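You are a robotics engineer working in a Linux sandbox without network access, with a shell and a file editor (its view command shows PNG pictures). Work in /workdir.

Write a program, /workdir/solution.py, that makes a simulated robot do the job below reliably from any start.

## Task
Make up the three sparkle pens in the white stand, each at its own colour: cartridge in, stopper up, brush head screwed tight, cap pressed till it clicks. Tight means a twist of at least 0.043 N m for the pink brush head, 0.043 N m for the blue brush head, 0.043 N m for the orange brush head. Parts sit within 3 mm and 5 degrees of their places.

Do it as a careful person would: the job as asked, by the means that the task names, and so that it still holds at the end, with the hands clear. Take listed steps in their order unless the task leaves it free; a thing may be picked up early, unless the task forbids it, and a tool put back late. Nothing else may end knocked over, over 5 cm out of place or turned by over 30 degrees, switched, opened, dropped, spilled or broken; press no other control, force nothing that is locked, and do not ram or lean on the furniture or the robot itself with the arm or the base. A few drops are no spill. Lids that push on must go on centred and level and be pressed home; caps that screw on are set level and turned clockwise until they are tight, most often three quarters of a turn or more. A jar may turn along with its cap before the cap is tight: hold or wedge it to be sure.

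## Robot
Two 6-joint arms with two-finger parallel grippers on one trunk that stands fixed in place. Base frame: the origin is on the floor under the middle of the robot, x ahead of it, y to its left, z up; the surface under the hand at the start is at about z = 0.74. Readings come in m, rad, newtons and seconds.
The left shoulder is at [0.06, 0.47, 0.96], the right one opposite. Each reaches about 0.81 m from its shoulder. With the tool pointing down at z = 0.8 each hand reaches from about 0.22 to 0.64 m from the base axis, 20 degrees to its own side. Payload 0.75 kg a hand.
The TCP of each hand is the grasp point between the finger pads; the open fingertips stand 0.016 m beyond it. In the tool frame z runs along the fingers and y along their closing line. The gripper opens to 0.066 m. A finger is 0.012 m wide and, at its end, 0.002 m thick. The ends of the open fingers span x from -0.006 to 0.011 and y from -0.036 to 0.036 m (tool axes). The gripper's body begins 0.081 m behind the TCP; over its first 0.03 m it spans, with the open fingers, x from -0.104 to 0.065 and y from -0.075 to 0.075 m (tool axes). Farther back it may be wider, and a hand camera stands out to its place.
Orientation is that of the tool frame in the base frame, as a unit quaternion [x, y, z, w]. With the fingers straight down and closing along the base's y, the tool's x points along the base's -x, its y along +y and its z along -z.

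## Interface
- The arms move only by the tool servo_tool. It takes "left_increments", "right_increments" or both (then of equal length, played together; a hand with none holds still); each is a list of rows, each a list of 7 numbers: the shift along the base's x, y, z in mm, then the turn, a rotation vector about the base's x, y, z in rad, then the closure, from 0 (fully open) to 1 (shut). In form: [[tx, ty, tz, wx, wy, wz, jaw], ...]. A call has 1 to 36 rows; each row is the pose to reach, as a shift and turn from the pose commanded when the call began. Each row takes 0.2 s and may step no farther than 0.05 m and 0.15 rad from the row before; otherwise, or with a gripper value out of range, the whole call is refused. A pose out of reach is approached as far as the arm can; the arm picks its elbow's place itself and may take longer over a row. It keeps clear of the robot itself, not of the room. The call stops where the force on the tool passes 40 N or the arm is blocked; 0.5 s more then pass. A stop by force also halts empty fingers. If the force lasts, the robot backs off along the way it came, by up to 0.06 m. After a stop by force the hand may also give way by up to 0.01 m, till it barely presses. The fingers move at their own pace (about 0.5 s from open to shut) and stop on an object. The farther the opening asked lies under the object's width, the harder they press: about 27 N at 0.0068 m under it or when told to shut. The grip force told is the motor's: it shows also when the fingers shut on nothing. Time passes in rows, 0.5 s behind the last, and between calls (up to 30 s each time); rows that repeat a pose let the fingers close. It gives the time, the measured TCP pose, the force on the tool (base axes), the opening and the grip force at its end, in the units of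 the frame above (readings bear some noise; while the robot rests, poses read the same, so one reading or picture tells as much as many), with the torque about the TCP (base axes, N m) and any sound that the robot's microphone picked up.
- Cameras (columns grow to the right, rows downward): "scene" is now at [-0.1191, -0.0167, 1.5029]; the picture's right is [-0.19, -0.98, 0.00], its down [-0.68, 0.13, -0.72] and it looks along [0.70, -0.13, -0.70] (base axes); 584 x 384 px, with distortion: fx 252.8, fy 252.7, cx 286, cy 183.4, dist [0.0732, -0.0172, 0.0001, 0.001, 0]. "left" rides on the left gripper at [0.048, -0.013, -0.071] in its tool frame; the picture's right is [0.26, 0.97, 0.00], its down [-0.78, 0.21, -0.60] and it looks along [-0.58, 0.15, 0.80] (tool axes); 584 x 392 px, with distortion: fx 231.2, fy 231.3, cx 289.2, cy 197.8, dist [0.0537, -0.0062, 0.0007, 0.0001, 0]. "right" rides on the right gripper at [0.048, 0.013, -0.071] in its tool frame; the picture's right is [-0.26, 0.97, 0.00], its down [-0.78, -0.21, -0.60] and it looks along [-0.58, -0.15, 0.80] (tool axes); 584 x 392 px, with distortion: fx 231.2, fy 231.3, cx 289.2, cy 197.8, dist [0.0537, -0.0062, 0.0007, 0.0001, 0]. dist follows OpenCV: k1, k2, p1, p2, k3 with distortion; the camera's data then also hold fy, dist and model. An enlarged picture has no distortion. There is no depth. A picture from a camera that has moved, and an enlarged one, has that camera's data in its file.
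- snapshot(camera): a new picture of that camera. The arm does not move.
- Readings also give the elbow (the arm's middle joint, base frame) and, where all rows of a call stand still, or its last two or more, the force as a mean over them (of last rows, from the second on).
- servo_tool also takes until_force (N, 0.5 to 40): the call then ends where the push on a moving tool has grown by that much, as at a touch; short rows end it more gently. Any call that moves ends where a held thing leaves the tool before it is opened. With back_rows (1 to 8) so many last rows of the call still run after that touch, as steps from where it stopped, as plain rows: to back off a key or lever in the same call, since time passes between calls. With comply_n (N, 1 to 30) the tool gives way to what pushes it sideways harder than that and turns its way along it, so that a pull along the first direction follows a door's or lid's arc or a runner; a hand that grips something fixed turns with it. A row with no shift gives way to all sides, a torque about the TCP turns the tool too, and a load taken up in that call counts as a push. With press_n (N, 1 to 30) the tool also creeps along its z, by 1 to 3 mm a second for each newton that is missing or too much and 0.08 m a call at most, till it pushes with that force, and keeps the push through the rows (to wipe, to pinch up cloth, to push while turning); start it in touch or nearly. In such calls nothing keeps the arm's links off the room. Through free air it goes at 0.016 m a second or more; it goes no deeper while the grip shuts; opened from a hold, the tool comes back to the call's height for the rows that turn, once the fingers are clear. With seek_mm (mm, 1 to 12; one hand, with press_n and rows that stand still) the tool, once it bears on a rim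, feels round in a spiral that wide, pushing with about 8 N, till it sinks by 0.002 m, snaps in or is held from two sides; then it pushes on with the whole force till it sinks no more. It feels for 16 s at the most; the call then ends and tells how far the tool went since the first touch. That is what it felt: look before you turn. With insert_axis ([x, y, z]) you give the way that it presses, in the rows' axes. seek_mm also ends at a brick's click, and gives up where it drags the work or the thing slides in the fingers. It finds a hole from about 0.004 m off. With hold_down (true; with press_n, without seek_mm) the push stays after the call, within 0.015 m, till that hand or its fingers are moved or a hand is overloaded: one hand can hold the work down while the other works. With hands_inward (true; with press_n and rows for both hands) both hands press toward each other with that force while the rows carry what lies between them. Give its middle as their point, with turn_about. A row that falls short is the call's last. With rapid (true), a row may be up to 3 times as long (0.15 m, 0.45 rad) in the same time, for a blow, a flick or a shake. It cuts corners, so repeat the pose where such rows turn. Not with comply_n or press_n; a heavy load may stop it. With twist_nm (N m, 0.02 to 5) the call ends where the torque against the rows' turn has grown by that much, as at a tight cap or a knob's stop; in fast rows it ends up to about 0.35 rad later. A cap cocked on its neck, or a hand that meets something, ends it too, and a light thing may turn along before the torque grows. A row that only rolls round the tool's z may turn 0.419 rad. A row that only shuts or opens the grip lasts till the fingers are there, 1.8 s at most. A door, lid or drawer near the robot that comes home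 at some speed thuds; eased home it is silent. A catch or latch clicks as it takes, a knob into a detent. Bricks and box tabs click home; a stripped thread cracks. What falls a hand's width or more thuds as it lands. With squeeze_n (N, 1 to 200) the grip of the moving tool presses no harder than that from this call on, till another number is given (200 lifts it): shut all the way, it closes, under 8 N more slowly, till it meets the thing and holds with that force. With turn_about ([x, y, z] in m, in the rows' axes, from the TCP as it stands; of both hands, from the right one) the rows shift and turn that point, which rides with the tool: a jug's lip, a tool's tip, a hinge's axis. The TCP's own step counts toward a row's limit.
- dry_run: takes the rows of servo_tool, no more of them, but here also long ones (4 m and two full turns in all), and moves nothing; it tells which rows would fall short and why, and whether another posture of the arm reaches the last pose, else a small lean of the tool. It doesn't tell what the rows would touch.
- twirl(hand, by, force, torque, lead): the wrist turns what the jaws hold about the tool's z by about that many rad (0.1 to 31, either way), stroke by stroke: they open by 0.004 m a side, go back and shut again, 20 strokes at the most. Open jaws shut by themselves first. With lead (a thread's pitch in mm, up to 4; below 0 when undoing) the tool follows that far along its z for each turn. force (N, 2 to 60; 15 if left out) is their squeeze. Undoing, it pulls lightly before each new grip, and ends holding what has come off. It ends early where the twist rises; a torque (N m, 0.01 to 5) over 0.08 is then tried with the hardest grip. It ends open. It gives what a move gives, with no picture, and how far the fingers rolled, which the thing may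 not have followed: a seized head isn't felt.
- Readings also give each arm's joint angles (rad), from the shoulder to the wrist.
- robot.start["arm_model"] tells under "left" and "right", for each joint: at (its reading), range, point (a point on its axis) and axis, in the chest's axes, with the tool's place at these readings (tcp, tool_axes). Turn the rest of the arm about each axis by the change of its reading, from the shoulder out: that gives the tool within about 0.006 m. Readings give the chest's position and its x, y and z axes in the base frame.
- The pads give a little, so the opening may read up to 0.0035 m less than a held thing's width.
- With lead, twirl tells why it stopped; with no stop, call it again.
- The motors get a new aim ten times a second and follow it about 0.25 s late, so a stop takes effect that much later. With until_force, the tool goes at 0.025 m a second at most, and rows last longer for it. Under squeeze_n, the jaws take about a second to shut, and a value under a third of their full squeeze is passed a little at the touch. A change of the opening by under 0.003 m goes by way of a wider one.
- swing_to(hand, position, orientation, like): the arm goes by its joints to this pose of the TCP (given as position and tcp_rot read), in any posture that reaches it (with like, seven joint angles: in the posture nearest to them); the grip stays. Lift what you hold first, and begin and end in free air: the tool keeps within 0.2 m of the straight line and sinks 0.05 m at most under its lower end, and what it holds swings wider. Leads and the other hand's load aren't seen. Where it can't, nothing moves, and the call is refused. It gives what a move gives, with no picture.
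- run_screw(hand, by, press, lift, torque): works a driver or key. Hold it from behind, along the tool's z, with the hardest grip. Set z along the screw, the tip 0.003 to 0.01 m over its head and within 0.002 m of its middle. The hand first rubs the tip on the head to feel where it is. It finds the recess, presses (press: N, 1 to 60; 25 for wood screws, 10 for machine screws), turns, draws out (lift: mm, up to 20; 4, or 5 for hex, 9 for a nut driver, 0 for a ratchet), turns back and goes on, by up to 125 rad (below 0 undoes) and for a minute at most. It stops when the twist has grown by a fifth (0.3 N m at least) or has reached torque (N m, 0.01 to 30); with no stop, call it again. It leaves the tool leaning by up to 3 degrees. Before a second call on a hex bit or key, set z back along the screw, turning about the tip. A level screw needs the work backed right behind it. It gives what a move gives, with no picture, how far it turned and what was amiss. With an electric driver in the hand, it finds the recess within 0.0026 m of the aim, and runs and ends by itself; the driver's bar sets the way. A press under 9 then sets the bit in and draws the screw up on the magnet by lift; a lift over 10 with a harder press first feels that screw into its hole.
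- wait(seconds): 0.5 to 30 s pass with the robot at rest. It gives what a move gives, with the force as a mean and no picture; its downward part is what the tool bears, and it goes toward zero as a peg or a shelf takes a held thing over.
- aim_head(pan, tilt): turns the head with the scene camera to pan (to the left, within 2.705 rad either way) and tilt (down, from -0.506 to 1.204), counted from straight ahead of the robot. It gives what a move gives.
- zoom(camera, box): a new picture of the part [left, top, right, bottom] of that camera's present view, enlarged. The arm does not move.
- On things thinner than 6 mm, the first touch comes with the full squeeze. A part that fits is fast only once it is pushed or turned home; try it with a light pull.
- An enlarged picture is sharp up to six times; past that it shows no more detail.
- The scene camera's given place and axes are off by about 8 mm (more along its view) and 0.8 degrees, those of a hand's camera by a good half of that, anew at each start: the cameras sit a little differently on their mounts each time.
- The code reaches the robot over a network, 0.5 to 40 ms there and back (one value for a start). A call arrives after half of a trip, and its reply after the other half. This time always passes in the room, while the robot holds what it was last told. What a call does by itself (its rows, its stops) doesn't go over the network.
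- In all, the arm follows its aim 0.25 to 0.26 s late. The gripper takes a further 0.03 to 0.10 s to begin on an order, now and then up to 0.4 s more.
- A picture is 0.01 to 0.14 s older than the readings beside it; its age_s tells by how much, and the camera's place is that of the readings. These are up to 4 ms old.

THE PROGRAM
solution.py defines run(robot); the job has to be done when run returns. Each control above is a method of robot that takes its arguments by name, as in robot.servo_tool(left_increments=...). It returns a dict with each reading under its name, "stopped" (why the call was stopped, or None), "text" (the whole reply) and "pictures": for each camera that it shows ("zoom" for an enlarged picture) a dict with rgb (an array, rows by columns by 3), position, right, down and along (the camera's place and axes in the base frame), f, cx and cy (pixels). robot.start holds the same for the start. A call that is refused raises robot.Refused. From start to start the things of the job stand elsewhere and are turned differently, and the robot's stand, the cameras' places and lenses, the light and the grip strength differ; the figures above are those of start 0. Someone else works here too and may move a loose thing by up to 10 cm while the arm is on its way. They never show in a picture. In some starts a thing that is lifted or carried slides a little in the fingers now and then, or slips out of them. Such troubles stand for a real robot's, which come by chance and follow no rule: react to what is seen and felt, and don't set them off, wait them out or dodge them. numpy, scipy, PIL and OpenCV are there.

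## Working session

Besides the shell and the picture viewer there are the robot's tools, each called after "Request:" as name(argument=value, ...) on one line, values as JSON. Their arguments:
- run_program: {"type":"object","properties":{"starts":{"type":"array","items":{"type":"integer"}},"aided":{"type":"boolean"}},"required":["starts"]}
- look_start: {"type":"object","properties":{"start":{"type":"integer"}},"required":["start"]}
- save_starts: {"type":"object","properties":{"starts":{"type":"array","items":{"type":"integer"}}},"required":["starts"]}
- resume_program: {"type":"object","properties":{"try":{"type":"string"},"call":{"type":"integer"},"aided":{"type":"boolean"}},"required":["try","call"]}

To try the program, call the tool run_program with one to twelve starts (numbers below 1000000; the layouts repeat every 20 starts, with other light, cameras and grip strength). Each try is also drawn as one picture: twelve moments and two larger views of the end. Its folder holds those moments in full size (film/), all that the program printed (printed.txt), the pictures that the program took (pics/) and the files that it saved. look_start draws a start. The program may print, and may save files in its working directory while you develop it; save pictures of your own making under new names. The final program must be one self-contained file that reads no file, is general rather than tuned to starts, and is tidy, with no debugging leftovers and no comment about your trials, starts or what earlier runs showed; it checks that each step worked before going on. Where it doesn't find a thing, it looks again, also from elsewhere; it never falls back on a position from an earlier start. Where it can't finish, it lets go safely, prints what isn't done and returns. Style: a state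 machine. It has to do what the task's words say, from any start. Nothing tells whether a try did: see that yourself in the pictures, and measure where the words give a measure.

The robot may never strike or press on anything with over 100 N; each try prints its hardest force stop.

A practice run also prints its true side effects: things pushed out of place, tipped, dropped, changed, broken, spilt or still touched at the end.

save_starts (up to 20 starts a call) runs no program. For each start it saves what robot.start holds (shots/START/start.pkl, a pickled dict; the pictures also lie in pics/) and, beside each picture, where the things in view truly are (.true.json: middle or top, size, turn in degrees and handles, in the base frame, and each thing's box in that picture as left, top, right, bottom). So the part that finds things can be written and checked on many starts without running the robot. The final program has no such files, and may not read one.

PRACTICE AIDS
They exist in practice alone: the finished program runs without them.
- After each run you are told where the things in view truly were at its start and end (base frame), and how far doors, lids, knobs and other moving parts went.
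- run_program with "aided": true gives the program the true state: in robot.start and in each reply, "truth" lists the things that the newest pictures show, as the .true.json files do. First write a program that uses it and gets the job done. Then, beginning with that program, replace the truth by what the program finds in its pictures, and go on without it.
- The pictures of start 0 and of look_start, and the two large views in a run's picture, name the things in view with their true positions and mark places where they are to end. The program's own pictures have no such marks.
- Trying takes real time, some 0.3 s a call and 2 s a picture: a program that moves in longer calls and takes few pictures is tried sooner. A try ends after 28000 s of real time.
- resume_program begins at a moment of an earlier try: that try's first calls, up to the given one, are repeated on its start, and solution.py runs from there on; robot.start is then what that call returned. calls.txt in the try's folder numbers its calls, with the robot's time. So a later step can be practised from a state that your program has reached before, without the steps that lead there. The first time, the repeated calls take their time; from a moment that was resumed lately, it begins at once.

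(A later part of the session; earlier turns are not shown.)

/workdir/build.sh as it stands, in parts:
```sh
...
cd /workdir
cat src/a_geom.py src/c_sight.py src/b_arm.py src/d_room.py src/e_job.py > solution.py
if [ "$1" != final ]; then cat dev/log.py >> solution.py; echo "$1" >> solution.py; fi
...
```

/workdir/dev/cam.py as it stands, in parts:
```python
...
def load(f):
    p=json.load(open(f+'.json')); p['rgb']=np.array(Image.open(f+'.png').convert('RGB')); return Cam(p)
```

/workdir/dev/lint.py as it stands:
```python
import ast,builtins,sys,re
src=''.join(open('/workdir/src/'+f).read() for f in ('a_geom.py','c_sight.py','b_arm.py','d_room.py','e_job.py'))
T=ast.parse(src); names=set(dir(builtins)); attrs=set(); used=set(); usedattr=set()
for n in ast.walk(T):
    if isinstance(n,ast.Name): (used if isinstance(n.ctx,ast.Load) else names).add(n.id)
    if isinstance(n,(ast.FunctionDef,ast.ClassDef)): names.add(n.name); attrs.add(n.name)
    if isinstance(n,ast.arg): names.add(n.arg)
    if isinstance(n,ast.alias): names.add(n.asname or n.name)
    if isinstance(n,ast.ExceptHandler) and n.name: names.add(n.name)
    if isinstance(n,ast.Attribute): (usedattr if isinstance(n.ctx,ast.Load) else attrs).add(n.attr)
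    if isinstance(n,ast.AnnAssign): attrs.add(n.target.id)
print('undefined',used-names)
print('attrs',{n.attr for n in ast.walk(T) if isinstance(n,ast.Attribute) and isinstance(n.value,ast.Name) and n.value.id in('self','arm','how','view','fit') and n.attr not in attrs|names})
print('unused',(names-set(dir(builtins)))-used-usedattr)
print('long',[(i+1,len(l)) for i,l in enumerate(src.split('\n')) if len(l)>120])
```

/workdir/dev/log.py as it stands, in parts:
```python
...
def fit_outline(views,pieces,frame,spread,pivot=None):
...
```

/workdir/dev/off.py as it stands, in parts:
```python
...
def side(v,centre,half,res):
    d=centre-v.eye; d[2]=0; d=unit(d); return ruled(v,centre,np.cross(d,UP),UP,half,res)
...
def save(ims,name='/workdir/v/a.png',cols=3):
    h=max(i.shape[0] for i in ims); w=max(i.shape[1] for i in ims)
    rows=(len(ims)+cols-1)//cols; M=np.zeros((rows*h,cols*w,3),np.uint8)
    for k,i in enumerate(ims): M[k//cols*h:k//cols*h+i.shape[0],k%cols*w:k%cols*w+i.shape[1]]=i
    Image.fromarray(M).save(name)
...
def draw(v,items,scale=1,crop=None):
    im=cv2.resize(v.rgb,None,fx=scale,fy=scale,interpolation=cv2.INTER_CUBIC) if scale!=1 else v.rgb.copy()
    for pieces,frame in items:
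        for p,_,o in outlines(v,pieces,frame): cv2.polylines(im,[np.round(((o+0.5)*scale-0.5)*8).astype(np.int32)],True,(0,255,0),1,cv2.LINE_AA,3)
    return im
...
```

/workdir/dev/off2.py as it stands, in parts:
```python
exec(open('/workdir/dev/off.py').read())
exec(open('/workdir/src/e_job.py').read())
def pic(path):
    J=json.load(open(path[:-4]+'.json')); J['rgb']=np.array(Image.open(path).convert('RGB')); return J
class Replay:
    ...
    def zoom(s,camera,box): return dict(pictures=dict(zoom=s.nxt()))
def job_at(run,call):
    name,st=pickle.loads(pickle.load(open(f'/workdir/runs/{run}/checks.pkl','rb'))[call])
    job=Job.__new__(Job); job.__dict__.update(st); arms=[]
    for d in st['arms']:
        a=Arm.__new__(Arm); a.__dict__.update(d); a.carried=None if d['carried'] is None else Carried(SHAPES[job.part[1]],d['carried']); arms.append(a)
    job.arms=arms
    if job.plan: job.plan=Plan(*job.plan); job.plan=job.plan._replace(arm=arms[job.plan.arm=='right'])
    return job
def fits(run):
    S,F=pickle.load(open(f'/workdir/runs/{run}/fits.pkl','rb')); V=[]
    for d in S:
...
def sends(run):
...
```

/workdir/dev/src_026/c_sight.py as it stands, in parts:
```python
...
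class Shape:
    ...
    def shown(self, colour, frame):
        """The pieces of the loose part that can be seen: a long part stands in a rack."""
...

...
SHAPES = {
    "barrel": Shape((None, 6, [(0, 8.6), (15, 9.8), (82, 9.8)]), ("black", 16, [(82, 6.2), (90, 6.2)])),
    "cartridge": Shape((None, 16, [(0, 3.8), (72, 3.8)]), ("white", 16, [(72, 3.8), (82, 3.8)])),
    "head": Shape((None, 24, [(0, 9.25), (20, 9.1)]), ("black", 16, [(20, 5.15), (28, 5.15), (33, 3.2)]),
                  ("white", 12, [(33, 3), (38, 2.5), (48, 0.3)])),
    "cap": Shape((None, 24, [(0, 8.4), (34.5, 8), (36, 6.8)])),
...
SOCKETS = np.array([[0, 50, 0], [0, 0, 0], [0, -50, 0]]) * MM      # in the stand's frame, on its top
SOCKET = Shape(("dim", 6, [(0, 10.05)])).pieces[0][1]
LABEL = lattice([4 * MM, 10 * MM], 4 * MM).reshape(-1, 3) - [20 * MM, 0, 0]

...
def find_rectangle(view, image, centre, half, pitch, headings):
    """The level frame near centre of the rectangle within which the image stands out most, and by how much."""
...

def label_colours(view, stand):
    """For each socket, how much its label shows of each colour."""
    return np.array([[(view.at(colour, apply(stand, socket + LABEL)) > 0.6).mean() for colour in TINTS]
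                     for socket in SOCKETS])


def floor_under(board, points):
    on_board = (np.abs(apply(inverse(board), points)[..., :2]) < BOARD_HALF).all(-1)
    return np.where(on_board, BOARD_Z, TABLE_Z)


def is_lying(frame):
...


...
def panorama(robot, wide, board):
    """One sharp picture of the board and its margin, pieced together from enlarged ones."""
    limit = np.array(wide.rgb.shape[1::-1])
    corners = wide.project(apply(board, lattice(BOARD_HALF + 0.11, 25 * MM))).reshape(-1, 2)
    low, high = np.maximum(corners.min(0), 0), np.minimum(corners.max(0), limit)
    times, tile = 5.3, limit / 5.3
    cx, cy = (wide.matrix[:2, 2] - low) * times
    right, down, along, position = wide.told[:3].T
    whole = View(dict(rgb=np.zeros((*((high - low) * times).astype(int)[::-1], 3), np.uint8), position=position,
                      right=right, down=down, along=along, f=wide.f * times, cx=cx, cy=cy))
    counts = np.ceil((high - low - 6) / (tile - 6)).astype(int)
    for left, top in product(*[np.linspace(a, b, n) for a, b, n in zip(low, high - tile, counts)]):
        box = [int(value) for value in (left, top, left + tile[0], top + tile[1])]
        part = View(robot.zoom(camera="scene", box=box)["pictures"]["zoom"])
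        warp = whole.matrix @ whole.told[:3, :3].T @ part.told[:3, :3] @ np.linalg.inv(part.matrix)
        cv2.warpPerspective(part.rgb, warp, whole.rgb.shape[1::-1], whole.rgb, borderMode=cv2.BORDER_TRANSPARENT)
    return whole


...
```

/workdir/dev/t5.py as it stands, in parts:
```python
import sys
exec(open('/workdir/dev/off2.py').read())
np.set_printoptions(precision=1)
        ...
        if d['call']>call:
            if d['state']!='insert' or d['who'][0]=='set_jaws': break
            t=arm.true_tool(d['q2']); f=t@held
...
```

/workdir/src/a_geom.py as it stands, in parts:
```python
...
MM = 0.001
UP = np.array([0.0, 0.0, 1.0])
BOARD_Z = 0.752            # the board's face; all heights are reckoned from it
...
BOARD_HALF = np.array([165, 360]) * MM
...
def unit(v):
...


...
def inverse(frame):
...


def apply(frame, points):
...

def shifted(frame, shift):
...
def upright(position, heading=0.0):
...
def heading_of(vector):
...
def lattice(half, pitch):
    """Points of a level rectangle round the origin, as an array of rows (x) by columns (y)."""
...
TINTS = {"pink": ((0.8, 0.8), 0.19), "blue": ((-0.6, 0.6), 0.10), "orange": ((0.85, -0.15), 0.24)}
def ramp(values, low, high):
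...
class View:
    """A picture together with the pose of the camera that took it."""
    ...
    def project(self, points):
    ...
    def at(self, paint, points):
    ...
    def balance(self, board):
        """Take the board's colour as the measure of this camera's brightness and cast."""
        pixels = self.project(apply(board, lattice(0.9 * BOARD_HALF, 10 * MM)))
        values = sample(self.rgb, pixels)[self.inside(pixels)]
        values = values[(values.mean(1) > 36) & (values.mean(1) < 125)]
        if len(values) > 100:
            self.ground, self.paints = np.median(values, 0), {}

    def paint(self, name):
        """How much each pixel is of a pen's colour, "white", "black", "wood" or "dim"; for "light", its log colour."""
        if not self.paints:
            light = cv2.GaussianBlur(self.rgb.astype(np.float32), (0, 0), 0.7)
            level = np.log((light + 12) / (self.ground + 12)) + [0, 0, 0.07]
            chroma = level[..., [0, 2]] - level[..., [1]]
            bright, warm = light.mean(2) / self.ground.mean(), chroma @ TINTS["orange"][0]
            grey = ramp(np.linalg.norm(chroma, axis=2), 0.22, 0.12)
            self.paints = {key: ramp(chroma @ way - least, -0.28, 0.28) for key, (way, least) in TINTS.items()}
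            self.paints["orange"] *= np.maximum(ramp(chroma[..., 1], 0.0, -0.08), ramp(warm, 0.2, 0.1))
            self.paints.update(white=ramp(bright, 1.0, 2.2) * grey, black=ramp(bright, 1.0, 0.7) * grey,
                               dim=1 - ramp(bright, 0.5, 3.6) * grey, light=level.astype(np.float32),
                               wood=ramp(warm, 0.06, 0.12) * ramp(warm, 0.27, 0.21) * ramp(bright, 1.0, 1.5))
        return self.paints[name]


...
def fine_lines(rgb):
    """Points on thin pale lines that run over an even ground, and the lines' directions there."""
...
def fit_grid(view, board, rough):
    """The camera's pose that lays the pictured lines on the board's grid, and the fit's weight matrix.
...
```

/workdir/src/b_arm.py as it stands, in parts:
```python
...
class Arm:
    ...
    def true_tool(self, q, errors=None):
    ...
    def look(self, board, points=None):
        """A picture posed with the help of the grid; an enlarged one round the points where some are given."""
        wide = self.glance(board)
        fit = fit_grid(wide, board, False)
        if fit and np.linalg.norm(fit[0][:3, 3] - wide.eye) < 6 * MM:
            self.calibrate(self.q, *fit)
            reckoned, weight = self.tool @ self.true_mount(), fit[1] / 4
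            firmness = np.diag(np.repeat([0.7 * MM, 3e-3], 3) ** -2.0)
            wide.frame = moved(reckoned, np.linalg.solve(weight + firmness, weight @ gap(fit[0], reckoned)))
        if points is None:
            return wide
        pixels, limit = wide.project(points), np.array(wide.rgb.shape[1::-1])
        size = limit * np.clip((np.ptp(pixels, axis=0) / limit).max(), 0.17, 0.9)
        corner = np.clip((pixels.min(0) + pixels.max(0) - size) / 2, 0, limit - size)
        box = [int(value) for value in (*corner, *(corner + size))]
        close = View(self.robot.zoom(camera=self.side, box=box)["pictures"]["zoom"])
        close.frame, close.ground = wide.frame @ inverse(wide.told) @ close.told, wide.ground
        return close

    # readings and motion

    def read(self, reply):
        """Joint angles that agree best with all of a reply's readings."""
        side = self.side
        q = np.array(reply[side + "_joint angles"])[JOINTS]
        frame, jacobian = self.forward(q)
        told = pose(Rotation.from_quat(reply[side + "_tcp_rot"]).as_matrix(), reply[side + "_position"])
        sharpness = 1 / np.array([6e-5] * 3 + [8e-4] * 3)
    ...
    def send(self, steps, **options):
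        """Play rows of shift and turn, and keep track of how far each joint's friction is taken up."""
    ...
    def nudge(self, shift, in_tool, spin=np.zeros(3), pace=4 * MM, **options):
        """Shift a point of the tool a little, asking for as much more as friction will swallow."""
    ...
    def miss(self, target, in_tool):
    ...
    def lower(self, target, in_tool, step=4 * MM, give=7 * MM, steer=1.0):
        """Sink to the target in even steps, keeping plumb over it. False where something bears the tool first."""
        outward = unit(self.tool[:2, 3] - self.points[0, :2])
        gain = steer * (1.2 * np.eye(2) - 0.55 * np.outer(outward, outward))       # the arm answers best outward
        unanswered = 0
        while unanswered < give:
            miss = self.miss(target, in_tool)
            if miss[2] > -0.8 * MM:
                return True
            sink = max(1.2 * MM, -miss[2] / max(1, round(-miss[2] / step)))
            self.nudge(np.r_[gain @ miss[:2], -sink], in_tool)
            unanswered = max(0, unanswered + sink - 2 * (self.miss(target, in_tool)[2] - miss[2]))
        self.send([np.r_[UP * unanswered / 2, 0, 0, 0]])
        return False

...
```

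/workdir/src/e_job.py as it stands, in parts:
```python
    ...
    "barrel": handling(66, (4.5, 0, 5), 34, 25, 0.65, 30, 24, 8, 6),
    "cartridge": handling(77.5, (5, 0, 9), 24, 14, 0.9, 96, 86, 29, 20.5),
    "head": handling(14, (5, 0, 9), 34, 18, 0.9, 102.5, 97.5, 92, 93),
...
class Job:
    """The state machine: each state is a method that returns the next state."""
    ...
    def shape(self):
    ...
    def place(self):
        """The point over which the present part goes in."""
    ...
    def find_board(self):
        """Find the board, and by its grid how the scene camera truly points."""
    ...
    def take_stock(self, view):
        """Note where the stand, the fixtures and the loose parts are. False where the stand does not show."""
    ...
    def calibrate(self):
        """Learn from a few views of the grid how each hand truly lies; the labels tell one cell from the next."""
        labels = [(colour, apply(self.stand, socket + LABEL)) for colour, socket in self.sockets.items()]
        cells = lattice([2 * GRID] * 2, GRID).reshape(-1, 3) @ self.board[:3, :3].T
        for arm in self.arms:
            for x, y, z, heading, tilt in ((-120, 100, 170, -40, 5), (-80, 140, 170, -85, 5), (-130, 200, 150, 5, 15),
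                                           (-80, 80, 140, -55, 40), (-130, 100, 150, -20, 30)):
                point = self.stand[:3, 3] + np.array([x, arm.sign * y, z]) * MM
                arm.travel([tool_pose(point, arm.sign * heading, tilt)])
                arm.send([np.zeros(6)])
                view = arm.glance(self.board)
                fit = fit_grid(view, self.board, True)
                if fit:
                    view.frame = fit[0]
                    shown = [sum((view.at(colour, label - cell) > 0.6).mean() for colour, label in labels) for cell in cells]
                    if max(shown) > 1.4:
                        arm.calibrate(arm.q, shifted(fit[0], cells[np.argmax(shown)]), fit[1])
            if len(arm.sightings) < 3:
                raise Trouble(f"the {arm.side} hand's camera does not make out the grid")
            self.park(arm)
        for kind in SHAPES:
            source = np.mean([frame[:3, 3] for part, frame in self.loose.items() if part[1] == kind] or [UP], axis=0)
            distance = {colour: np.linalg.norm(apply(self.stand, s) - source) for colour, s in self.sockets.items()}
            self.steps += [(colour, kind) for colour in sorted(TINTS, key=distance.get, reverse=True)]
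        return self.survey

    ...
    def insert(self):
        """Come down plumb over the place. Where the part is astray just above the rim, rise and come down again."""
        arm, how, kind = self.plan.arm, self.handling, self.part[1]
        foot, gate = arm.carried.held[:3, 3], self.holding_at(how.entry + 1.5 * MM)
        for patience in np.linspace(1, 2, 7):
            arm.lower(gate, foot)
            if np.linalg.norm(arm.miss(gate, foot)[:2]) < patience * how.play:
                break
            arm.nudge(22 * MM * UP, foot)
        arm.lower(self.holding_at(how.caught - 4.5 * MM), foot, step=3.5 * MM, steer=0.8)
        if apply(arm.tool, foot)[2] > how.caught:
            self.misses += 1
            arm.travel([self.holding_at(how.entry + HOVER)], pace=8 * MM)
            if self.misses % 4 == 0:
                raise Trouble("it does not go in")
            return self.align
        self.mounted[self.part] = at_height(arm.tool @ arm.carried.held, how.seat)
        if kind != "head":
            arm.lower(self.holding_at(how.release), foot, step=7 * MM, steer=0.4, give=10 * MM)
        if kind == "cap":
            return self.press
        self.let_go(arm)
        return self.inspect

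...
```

```bash
cd /workdir; cat > dev/t14.py <<'E'
import sys
exec(open('/workdir/dev/off2.py').read())
np.set_printoptions(precision=1)
for run in sys.argv[1:]:
  S=sends(run); J=pickle.load(open(f'/workdir/runs/{run}/checks.pkl','rb'))
  for call in sorted(J):
    if pickle.loads(J[call])[0]!='insert': continue
    job=job_at(run,call); arm=job.plan.arm; held=arm.carried.held; rows=[]
    if job.part[1] not in ('barrel','cartridge'): continue
    for d in S:
        if d['call']>call:
            if d['state']!='insert' or d['who'][0]=='set_jaws': break
            if d['who'][0]!='nudge': continue
            t=arm.true_tool(d['q2']); f=t@held; r=unit(t[:2,3]-arm.points[0,:2]); e=(f[:2,3]-job.place()[:2])/MM
            rows.append([r@e,r[0]*e[1]-r[1]*e[0],(f[2,3]-BOARD_Z)/MM,d['reply'][arm.side+'_force'][2],(apply(t,[10.5*MM,0,17*MM])[2]-BOARD_Z)/MM])
    R=np.array(rows)
    if job.part[1]=='cartridge': print('   cart tip',R[-1,[2,4]],'tilt',np.degrees(np.arccos(-t[2,2])).round()); continue
    k=np.nonzero(R[:,2]<30.9)[0]; k=k[0] if len(k) else len(R)-1
    print(run[-2:],call,job.part[0][0],arm.side[0],'IN ' if R[-1,2]<24 else 'rim',' '.join(str(x[:4]) for x in R[k-1:k+3]).replace('  ',' '),'sp%.0f'%((heading_of(f[:3,0])-heading_of(job.stand[:3,0])+30)%60-30))
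E
python3 dev/t14.py 029_start35 029_start26 | sed 's/  */ /g'
```

```text
35 88 o l IN [ 0.1 -1.2 32.5 1.5] [ 1.2 -1.3 30.7 1.2] [ 1.3 -1.4 28.4 1.4] [ 1.5 -1.4 26.3 1.4] sp-2
35 171 b l IN [ 0.5 -0.7 32. 1.6] [ 0.7 -1. 29.5 2.5] [ 0.8 -1.3 26.7 2.7] [ 0.8 -1. 23.4 0.7] sp1
35 257 p l rim [ 0.1 0.3 31.3 1.7] [ 1.4 0.2 30.5 5.9] [ 4.3 -0.4 30.1 9.9] [ 4.2 -0.5 30. 9.6] sp-6
35 275 p l rim [ 0.5 -0.1 32.2 0.9] [ 1.3 -1. 30.8 2.3] [ 1.8 -1.1 30.6 6.1] [ 2.2 -1. 30.6 8.7] sp-6
35 295 p l rim [-0.1 -0.3 31. 1.2] [ 1.1 -0.5 30.8 5.8] [ 2.8 -0.7 30.4 9.1] [ 3.2 -0.7 30.2 9.3] sp-11
35 319 p l rim [ 0.2 -0.4 31.6 2.2] [ 1. -0.3 29.5 6.1] [ 2.2 -0.2 29.5 9.4] [ 4. 0.3 29.3 11.4] sp-10
35 343 p l IN [ 0.9 0.4 35.9 1.8] [-0.1 -0.4 30.8 1.9] [ 0.2 -1. 30. 3.1] [ 0.1 -1.6 27.1 3. ] sp-3
 cart tip [33. 95.2] tilt 29.0
 cart tip [32.1 95. ] tilt 32.0
 cart tip [32.9 95.4] tilt 32.0
26 214 o l IN [ 0.6 0.7 34.4 0.2] [ 0.1 0.5 30.7 0.3] [ 1.2 0.3 27.5 2.1] [ 1.2 0. 25.3 1.2] sp-1
26 303 b l IN [ 0.2 0.2 31.7 2.5] [ 1.3 0.1 29.9 3.6] [ 1.4 0.6 25.4 1.7] [ 1.2 0.3 23.8 2.5] sp2
26 381 p l rim [ 4.5 -0.3 31. 9.5] [ 6. -1.9 30.1 9.7] sp2
26 406 p l rim [ 0.1 0.8 31.2 2.2] [ 2.4 -0.2 30.1 5.2] [ 3.7 -0.7 29.8 9.6] [ 4.6 -0.8 29.8 12.5] sp8
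26 439 p l rim [ 0.5 -0.5 31.6 2.7] [ 2.1 0.1 30.2 4.8] [ 3.6 -0.2 30. 11.2] [ 4. -0.2 30. 12.8] sp8
26 465 p l IN [ 0.5 0.5 31.5 1.5] [ 1.4 0.2 28.3 3. ] [ 1.5 -0. 26.3 2.3] [ 1.7 -0. 24.3 4.3] sp7
 cart tip [31.7 95.3] tilt 29.0
 cart tip [32.6 95.5] tilt 27.0
 cart tip [30.8 95.7] tilt 18.0
```

```bash
cd /workdir; f=$(find shots/0 -name "*scene*.true.json" | head -1); python3 -c "
import json;J=json.load(open('$f'));print(str(J)[:500])"; grep "measure_hold" runs/029_start35/log.txt | sed -n 8,10p; grep "measure_hold" runs/029_start26/log.txt | sed -n 7,9p; cat dev/showfit.py
```

```text
{'time_s': 0.0, 'things': [{'name': 'pink pen barrel', 'centre': [0.52, 0.28, 0.797], 'size': [0.017, 0.02, 0.09], 'yaw': -90.0, 'tilt': 0, 'foot_top_z': [0.752, 0.842], 'box': [163, 209, 175, 225]}, {'name': 'pink ink cartridge', 'centre': [0.39, 0.225, 0.793], 'size': [0.008, 0.008, 0.082], 'yaw': -90.0, 'tilt': 0, 'foot_top_z': [0.752, 0.834], 'box': [178, 240, 187, 253]}, {'name': 'blue pen barrel', 'centre': [0.52, 0.225, 0.797], 'size': [0.017, 0.02, 0.09], 'yaw': -76.0, 'tilt': 0, 'foot_t
   fit#31 measure_hold [ 394.4 -121.7  876.7] ax[0.3 2.1] h0.7 d[-0.  -1.6  5.2] share 0.69 len 168
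   fit#33 measure_hold [ 392.1 -120.   871.3] ax[0.3 0.5] h1.5 d[ 0.1 -0.1  0.3] share 0.68 len 173
   fit#40 measure_hold [392.7 -68.9 875.9] ax[-0.9  1. ] h-118.2 d[ 0.1 -0.2  4.6] share 0.51 len 125
   fit#29 measure_hold [440.9  20.  877.6] ax[ 0.1 -0.9] h44.8 d[0.6 1.8 4.2] share 0.81 len 197
   fit#31 measure_hold [440.   17.8 873.3] ax[0.  0.4] h45.7 d[ 0.5 -0.1 -0.1] share 0.82 len 202
   fit#35 measure_hold [440.6  69.  875.9] ax[-1.   0.8] h135.1 d[0.4 0.9 5.1] share 0.54 len 130
exec(open('/workdir/dev/off2.py').read())
run=sys.argv[1]; V,F=fits(run); ims=[]
for k in map(int,sys.argv[2:]):
    f=F[k]
    for n in f['views']:
        im=draw(V[n],[(f['pieces'],f['fit'][0])]); cv2.putText(im,f"{k} {f['who']} {f['fit'][1]:.2f}",(5,20),0,0.6,(255,255,0),2); ims.append(im)
save(ims,cols=2 if len(ims)<=4 else 3 if len(ims)%3==0 and len(ims)<7 else 4)
```

```bash
cd /workdir; python3 dev/showfit.py 029_start26 31 28; grep -v "stock\|pano\|stops so far" runs/029_start26/log.txt | awk '/^\[49[0-9] /{f=1} /^\[54/{f=0} f' | cut -c1-150
```

```text
[493 t=440 r=588] survey ('pink', 'barrel')
[508 t=451 r=600] choose_grasp ('orange', 'cartridge')
   plan 28.1 left h-90 t25 -> h-45 t25 aside=False
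[508 t=451 r=601] approach ('orange', 'cartridge')
   fit#27 refine [341.5 274.5 752. ] ax[-0.2  0. ] h0.0 d[ 0.7 -0.9  0. ] share 0.69 len 73
[514 t=464 r=609] pick ('orange', 'cartridge')
   settle True n0 miss[-1.2 -0.2 -0.9] rot[-0.1  0.5  0.1]
   lower True n6 miss[-0.6  0.2 -0.5] F[0.6, 0.6, 3.3]
   settle True n0 miss[-0.6  0.2 -0.5] rot[ 0.3  1.1 -0.7]
   shut 6.7 20.3N
[526 t=477 r=618] align ('orange', 'cartridge')
   watch 2 h60 t30 0.34
   settle True n1 miss[-0.7 -1.1 -1.1] rot[-0.4 -0.1  0.2]
   fit#28 measure_place [440.3  16.6 757.9] ax[ 0.1 -0.1] h-0.6 d[-0.8  0.6 -0. ] share 0.84 len 120
   fit#29 measure_hold [440.9  20.  877.6] ax[ 0.1 -0.9] h44.8 d[0.6 1.8 4.2] share 0.81 len 197
   watch 2 h60 t30 0.34
   settle True n2 miss[-0.6 -0.8 -0.9] rot[ 0.4  0.  -0.6]
   fit#30 measure_place [440.3  16.6 757.9] ax[ 0.1 -0.2] h-0.6 d[-0.  0. -0.] share 0.84 len 121
   fit#31 measure_hold [440.   17.8 873.3] ax[0.  0.4] h45.7 d[ 0.5 -0.1 -0.1] share 0.82 len 202
```

View /workdir/v/a.png

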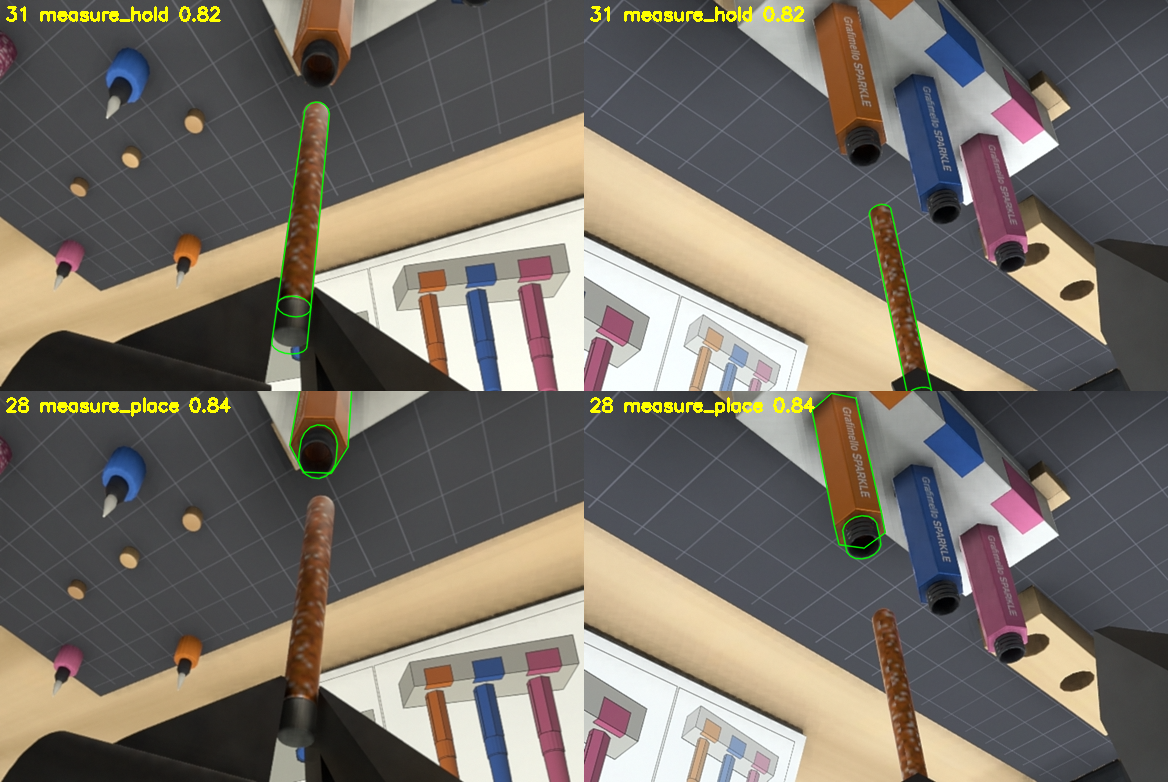

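```bash
cd /workdir; cat > dev/t15.py <<'E'
exec(open('/workdir/dev/off2.py').read())
ims=[]
for run,k in (('029_start26',31),('029_start26',27),('029_start35',33)):
    V,F=fits(run); f=F[k]; fr=f['fit'][0]
    for n in f['views']:
        ims.append(side(V[n],fr[:3,3]+40*MM*UP,(10*MM,52*MM),0.125*MM))
save(ims,cols=6)
E
python3 dev/t15.py
```

```text
(no output)
```

View /workdir/v/a.png

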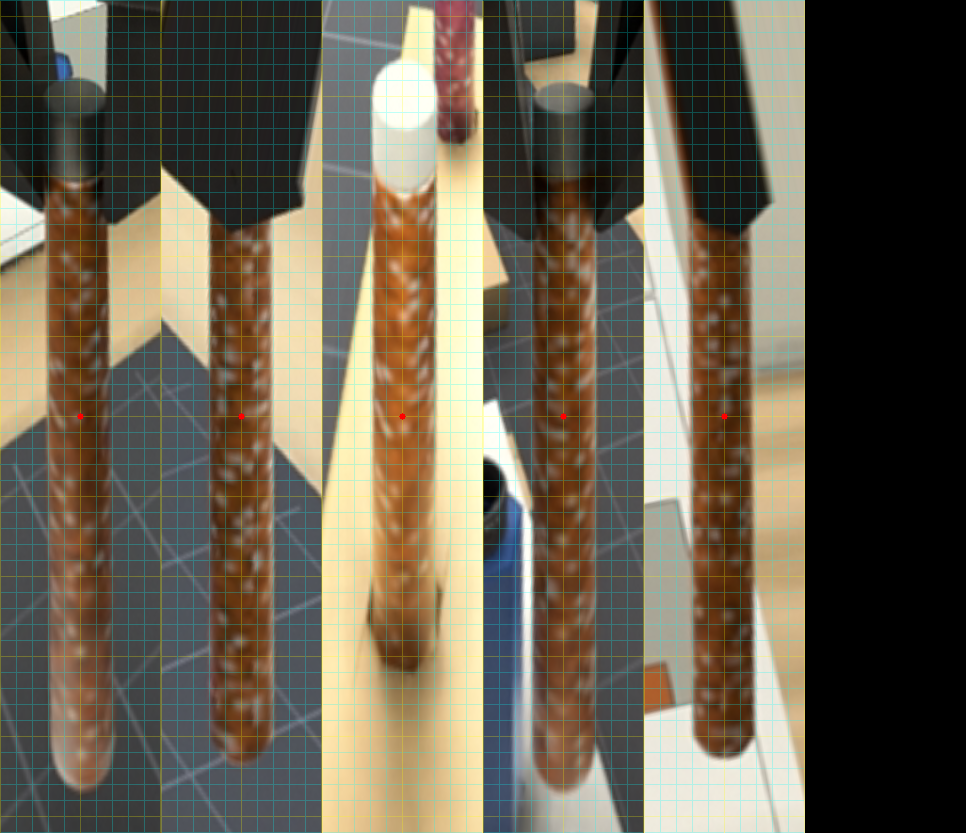

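```bash
cd /workdir; cat > dev/ed.py <<'E'
class Ed:
    def __init__(s,f): s.p='/workdir/'+f; s.s=open(s.p).read()
    def __enter__(s): return s
    def __exit__(s,t,*a):
        if t is None: open(s.p,'w').write(s.s)
    def sub(s,old,new):
        assert old in s.s,old
        s.s=s.s.replace(old,new)
    def block(s,start,end,new):
        a=s.s.index(start); b=s.s.index(end,a); s.s=s.s[:a]+new+s.s[b:]
E
python3 - <<'E'
import sys; sys.path.insert(0,'/workdir/dev')
from ed import Ed
with Ed('src/a_geom.py') as e:
    e.sub('''    def paint(self, name):''','''    def enlarged(self, robot, camera, box):
        """A part of this view enlarged, and brought to its brightness: each picture is exposed by itself."""
        close = View(robot.zoom(camera=camera, box=[int(value) for value in box])["pictures"]["zoom"])
        close.frame, close.ground = self.frame @ inverse(self.told) @ close.told, self.ground
        maps = cv2.initUndistortRectifyMap(self.matrix, self.dist, close.told[:3, :3].T @ self.told[:3, :3],
                                           close.matrix, close.rgb.shape[1::-1], cv2.CV_32FC1)
        coarse, fine = cv2.remap(self.rgb, *maps, cv2.INTER_LINEAR), close.rgb.astype(np.float32)
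        fair = (np.minimum(coarse, fine) > 20) & (np.maximum(coarse, fine) < 230)
        even = fine * (np.median(coarse[fair] / fine[fair]) if fair.any() else 1)
        close.rgb = np.uint8(np.minimum(even + ramp(fine, 235, 250) * np.maximum(coarse - even, 0), 255))
        return close

    def paint(self, name):''')
    e.sub("(values.mean(1) < 125)","(values.mean(1) < 140)")
with Ed('src/b_arm.py') as e:
    e.block('''        box = [int(value)''','''    # readings and motion''','''        return wide.enlarged(self.robot, self.side, (*corner, *(corner + size)))

''')
    e.sub('''        unanswered = 0
        while unanswered < give:''','''        unanswered, push = -8 * MM, 0           # at first the joints' friction may swallow that much
        while unanswered < give and push < 10:''')
    e.sub('''            self.nudge(np.r_[gain @ miss[:2], -sink], in_tool)
            unanswered = max(0, unanswered + sink - 2 * (self.miss(target, in_tool)[2] - miss[2]))
        self.send([np.r_[UP * unanswered / 2, 0, 0, 0]])''','''            push = self.nudge(np.r_[gain @ miss[:2], -sink], in_tool)[self.side + "_force"][2]
            sunk = self.miss(target, in_tool)[2] - miss[2]
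            unanswered = 0 if sunk > sink / 2 else unanswered + sink - 2 * max(sunk, 0)
        self.send([np.r_[UP * 4 * MM, 0, 0, 0]])''')
with Ed('src/c_sight.py') as e:
    e.sub('''        box = [int(value) for value in (left, top, left + tile[0], top + tile[1])]
        part = View(robot.zoom(camera="scene", box=box)["pictures"]["zoom"])
''','''        part = wide.enlarged(robot, "scene", (left, top, left + tile[0], top + tile[1]))
''')
    e.sub('''LABEL = lattice([4 * MM, 10 * MM], 4 * MM).reshape(-1, 3) - [20 * MM, 0, 0]''',
    '''LABEL = np.array([[(-20 + d, y, 0), (-26, y, -9 + d)] for d in (-4, 0, 4) for y in range(-8, 9, 4)]) * MM   # top, front''')
    e.block('def label_colours','def floor_under','''def label_shows(view, colour, label):
    """How much of a label shows that colour, on its top or its front: glare may bleach either."""
    return (view.at(colour, label) > 0.6).mean(0).max()


def label_colours(view, stand):
    """For each socket, how much its label shows of each colour."""
    return np.array([[label_shows(view, colour, apply(stand, socket + LABEL)) for colour in TINTS] for socket in SOCKETS])


''')
with Ed('src/e_job.py') as e:
    e.sub('''shown = [sum((view.at(colour, label - cell) > 0.6).mean() for colour, label in labels) for cell in cells]''',
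          '''shown = [sum(label_shows(view, colour, label - cell) for colour, label in labels) for cell in cells]''')
    e.sub("24, 14, 0.9, 96, 86, 29, 20.5)","24, 14, 0.9, 99, 86, 37, 20.5)")
    e.sub('''            arm.lower(gate, foot)
            if np.linalg''','''            arm.lower(gate, foot, give=12 * MM)
            if np.linalg''')
E
cat dev/t3.py; python3 dev/lint.py
```

```text
exec(open('/workdir/dev/off2.py').read())
import collections
R=collections.defaultdict(list); rng=np.random.default_rng(1); out={}
for run in sys.argv[1:]:
    V,F=fits(run); last=None
    for k,f in enumerate(F):
        if f['who']=='refine' and last==(f['views'],f['who']): continue
        last=(f['views'],f['who'])
        if f['part'][1]=='cartridge' and f['who']!='measure_place': f['pieces']=[(p,q*[.95,.95,1]) for p,q in f['pieces']]
        vs=[V[n] for n in f['views']]
        r=fit_outline(vs,f['pieces'],f['frame'],f['spread'],f['pivot'])
        d=unit(np.cross(f['frame'][:3,3]-vs[0].eye,UP))*0.028
        w=fit_outline(vs,f['pieces'],shifted(f['frame'],d),f['spread'],f['pivot'])
        f['fit2']=r
        R[f['who'],f['part'][1],f['part'][0] if f['part'][1]=='cartridge' else ''].append((f['fit'][1],r.share,w.share,np.linalg.norm(r.frame[:2,3]-f['fit'][0][:2,3])/MM,abs(r.frame[2,3]-f['fit'][0][2,3])/MM))
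        out[run,k]=r.frame
        for v in vs: v.paints={}
pickle.dump(out,open('/tmp/refit.pkl','wb'))
for key,x in sorted(R.items()):
    x=np.array(x); print(key,len(x),'old %.2f-%.2f new %.2f-%.2f wrong<%.2f dxy<%.1f dz<%.1f'%(x[:,0].min(),x[:,0].max(),x[:,1].min(),x[:,1].max(),x[:,2].max(),x[:,3].max(),x[:,4].max()))
undefined set()
attrs set()
unused {'_', '__init__'}
long [(423, 121), (459, 122), (1061, 122), (1251, 121), (1363, 121), (1436, 125)]
```

```bash
cd /workdir; python3 - <<'E'
import sys; sys.path.insert(0,'/workdir/dev')
from ed import Ed
with Ed('src/b_arm.py') as e:
    e.block("        unanswered, push = -8","    def twist",'''        unanswered, free_force = -8 * MM, np.inf           # at first the joints' friction may swallow that much
        while True:
            miss = self.miss(target, in_tool)
            if miss[2] > -0.8 * MM:
                return True
            sink = max(1.2 * MM, -miss[2] / max(1, round(-miss[2] / step)))
            force = self.nudge(np.r_[gain @ miss[:2], -sink], in_tool)[self.side + "_force"][2]
            sunk = self.miss(target, in_tool)[2] - miss[2]
            unanswered += sink - 2 * max(sunk, 0)
            if sunk > sink / 2:
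                unanswered, free_force = 0, force
            if unanswered > give or force > min(free_force + 7, 20):
                self.send([np.r_[UP * 4 * MM, 0, 0, 0]])
                return False

''')
E
cat > dev/t16.py <<'E'
exec(open('/workdir/dev/off2.py').read())
import collections
R=collections.defaultdict(list)
class One:
    def __init__(s,f): s.f=f
    def zoom(s,**k): return dict(pictures=dict(zoom=pic(s.f)))
for run in sys.argv[1:]:
    V,F=fits(run); last=None; Z={}
    for f in sorted(glob.glob(f'/workdir/runs/{run}/pics/*.png'),key=lambda f:int(os.path.basename(f).split('_')[0])):
        if not f.endswith('zoom.png'): w=f; continue
        J=json.load(open(f[:-4]+'.json')); Z[f]=(w,np.r_[J['position'],J['along'],J['f']/1e4])
    def redo(v):
        key=np.r_[v.told[:3,3],v.told[:3,2],v.f/1e4]; f=min(Z,key=lambda f:np.abs(Z[f][1]-key).max()+1e-9*np.abs(pic(f)['rgb'][::40,::40].astype(int)-v.rgb[::40,::40]).sum() if np.abs(Z[f][1]-key).max()<1e-3 else 9)
        c=View(pic(Z[f][0])).enlarged(One(f),'x',(0,0,0,0)); n=View.__new__(View); n.__dict__.update(v.__dict__); n.rgb=c.rgb; n.paints={}; return n
    for k,f in enumerate(F):
        if f['who']=='refine' and last==(f['views'],f['who']): continue
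        last=(f['views'],f['who'])
        vs=[redo(V[n]) for n in f['views']]
        r=fit_outline(vs,f['pieces'],f['frame'],f['spread'],f['pivot'])
        d=unit(np.cross(f['frame'][:3,3]-vs[0].eye,UP))*0.028
        w=fit_outline(vs,f['pieces'],shifted(f['frame'],d),f['spread'],f['pivot'])
        R[f['who'],f['part'][1]].append((f['fit'][1],r.share,w.share,np.linalg.norm(r.frame[:2,3]-f['fit'][0][:2,3])/MM,abs(r.frame[2,3]-f['fit'][0][2,3])/MM))
for key,x in sorted(R.items()):
    x=np.array(x); print(key,len(x),'old %.2f-%.2f new %.2f-%.2f wrong<%.2f dxy<%.1f dz<%.1f'%(x[:,0].min(),x[:,0].max(),x[:,1].min(),x[:,1].max(),x[:,2].max(),x[:,3].max(),x[:,4].max()))
E
time python3 dev/t16.py 029_start26 029_start35
```

```text
('measure_hold', 'barrel') 13 old 0.66-0.79 new 0.66-0.79 wrong<0.39 dxy<0.0 dz<0.0
('measure_hold', 'cap') 6 old 0.62-0.71 new 0.62-0.70 wrong<0.33 dxy<0.0 dz<0.0
('measure_hold', 'cartridge') 11 old 0.51-0.82 new 0.51-0.81 wrong<0.40 dxy<0.1 dz<0.1
('measure_hold', 'head') 6 old 0.52-0.74 new 0.53-0.75 wrong<0.09 dxy<0.0 dz<0.0
('measure_place', 'barrel') 13 old 0.52-0.89 new 0.64-0.89 wrong<0.26 dxy<0.1 dz<0.0
('measure_place', 'cap') 6 old 0.47-0.60 new 0.48-0.58 wrong<0.07 dxy<0.5 dz<0.0
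('measure_place', 'cartridge') 11 old 0.64-0.91 new 0.65-0.91 wrong<0.37 dxy<0.0 dz<0.0
('measure_place', 'head') 6 old 0.66-0.86 new 0.70-0.86 wrong<0.26 dxy<0.1 dz<0.0
('measure_seat', 'barrel') 6 old 0.82-0.93 new 0.82-0.93 wrong<0.31 dxy<0.1 dz<0.0
('measure_seat', 'cap') 6 old 0.61-0.74 new 0.61-0.74 wrong<0.28 dxy<0.0 dz<0.0
('measure_seat', 'cartridge') 6 old 0.68-0.83 new 0.68-0.87 wrong<0.13 dxy<0.4 dz<0.5
('measure_seat', 'head') 13 old 0.50-0.72 new 0.48-0.73 wrong<0.25 dxy<0.1 dz<0.3
('refine', 'barrel') 12 old 0.59-0.83 new 0.61-0.83 wrong<0.00 dxy<0.1 dz<0.0
('refine', 'cap') 7 old 0.68-0.93 new 0.67-0.90 wrong<0.00 dxy<0.1 dz<0.1
('refine', 'cartridge') 8 old 0.02-0.69 new 0.00-0.66 wrong<0.00 dxy<3.2 dz<0.2
('refine', 'head') 7 old 0.73-0.83 new 0.74-0.87 wrong<0.04 dxy<0.1 dz<0.1
real	0m30.451s
user	0m53.404s
sys	0m0.592s
```

```bash
cd /workdir; cat > dev/t17.py <<'E'
exec(open('/workdir/dev/off2.py').read())
class Rb(Replay):
    def __init__(s,run):
        s.files=sorted(glob.glob(f'/workdir/runs/{run}/pics/*.png'),key=lambda f:int(os.path.basename(f).split('_')[0]))[3:]; s.k=0
    def aim_head(s,**k): pass
    def snapshot(s,camera):
        while not s.files[s.k].endswith('scene.png'): s.k+=1
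        return Replay.snapshot(s,camera)
ims=[]
for run in sys.argv[1:]:
    job=Job.__new__(Job); job.robot=Rb(run); job.stand=None; job.mounted={}; job.loose={}
    def ts(view,job=job):
        r=Job.take_stock(job,view); print(run,r,view.ground,(job.stand[:3,3]/MM,label_colours(view,job.stand).max(0)) if r else '',len(job.fixtures) if r else '',sum(is_lying(f) for f in job.loose.values()),len(job.loose)); job.view=view; return r
    job.take_stock=ts
    try: job.find_board()
    except Exception as e: print(run,repr(e)); continue
    im=draw(job.view,[(SHAPES[k].shown(c,f),f) for (c,k),f in job.loose.items()])
    for p in job.view.project(job.fixtures[:,:3]).astype(int): cv2.circle(im,tuple(map(int,p)),1,(255,0,0),-1)
    ims.append(cv2.resize(im,None,fx=0.6,fy=0.6,interpolation=cv2.INTER_AREA))
save(ims[:2],cols=1)
E
python3 dev/t17.py 029_start38 029_start26 029_start35 026_start6 026_start15 026_start18 025_start0 025_start1 | sed 's/array//g'
```

```text
029_start38 True [84. 81. 87.] (([437.64,  22.44, 782.  ]), ([1., 1., 1.])) 1160 1 12
029_start26 False [62. 63. 69.]   0 0
029_start26 True [62. 63. 69.] (([436.68,  65.99, 782.  ]), ([1., 1., 1.])) 1248 1 12
029_start35 True [66. 62. 61.] (([392.16, -70.5 , 782.  ]), ([1., 1., 1.])) 1261 1 11
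026_start6 True [58. 55. 59.] (([432.98,  70.47, 782.  ]), ([1., 1., 1.])) 1246 1 12
026_start15 True [55. 59. 65.] (([383.13, -85.29, 782.  ]), ([1., 1., 1.])) 1296 1 11
026_start18 True [60. 61. 68.] (([452.17,  20.81, 782.  ]), ([1., 1., 1.])) 1271 1 12
025_start0 True [73. 75. 83.] (([479.14,  79.  , 782.  ]), ([1., 1., 1.])) 1253 0 12
025_start1 True [64. 61. 62.] (([447.56, 131.54, 782.  ]), ([1., 1., 1.])) 1253 0 12
```

View /workdir/v/a.png

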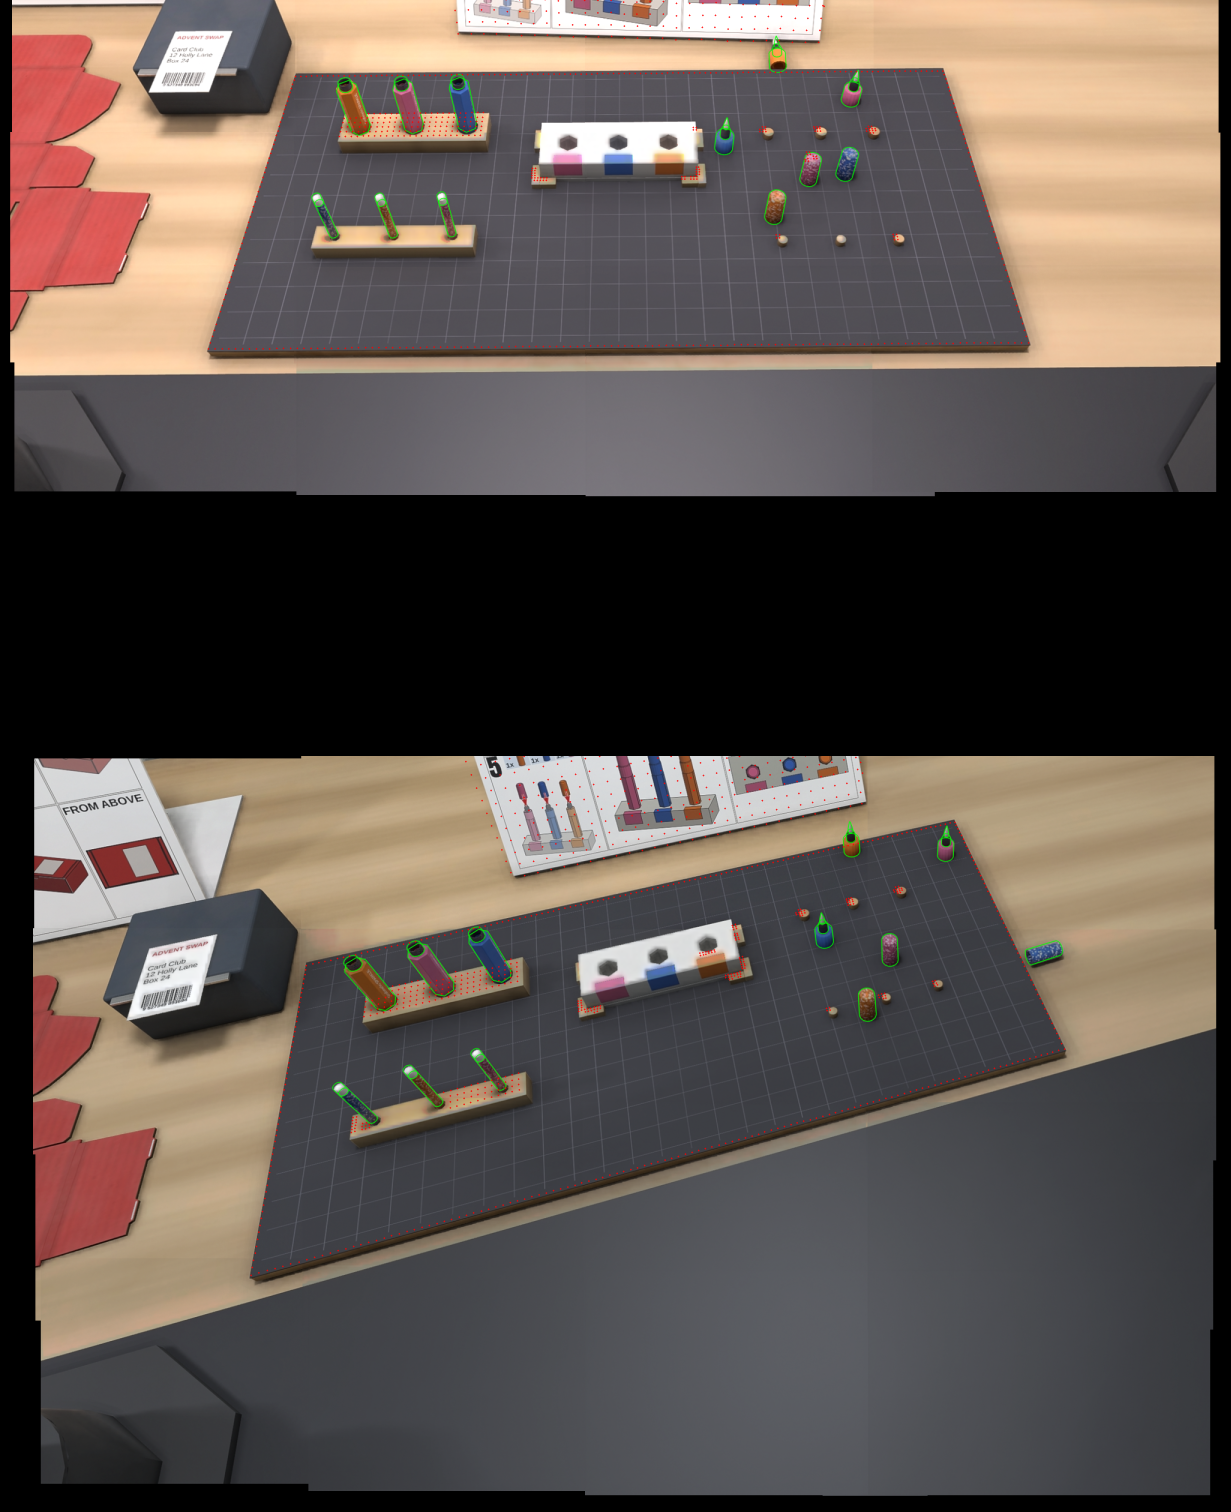

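```bash
cd /workdir; cat > dev/t18.py <<'E'
exec(open('/workdir/dev/t17.py').read().split('ims=[]')[0])
ims=[]
for run in sys.argv[1:]:
  R=Rb(run); ahead=np.array([0.42,0,BOARD_Z])
  for k in range(5):
    wide=View(R.snapshot('scene')['pictures']['scene']); wide.balance(upright(ahead))
    board,contrast=find_rectangle(wide,-wide.paint('wood'),ahead,BOARD_HALF,4*MM,range(-10,11))
    try: view=panorama(R,wide,board)
    except Exception as e: print(repr(e)); break
    fit=fit_grid(view,board,True); px,_=fine_lines(view.rgb)
    print(run,k,wide.ground,board[:3,3]/MM,heading_of(board[:3,0]),round(contrast,2),len(px),fit and (fit[0][:3,3]-view.eye)/MM)
    a=wide.rgb.copy(); c=wide.project(apply(board,[(x*BOARD_HALF[0],y*BOARD_HALF[1],0) for x,y in((1,1),(1,-1),(-1,-1),(-1,1))]))
    cv2.polylines(a,[c.astype(np.int32)],True,(0,255,0),1)
    if k<2: ims+=[a,np.uint8(wide.paint('wood')*255)[...,None].repeat(3,2)]
save(ims,cols=2)
E
python3 dev/t18.py 029_start26
```

```text
029_start26 0 [62. 63. 68.] [  75.77 -572.36  752.  ] 2.0 0.52 10595 None
029_start26 1 [62. 62. 68.] [  75.77 -572.36  752.  ] 2.0 0.46 31341 [ 4.08  3.81 18.2 ]
029_start26 2 [62. 63. 69.] [420.  56. 752.] 0.0 0.54 33774 [ -2.08  -9.99 -13.6 ]
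029_start26 3 [62. 63. 69.] [428.  64. 752.] 0.0 0.48 29549 [  2.19  -1.39 -13.34]
029_start26 4 [62. 63. 68.] [  65.83 -566.27  752.  ] 1.0 0.57 7353 None
```

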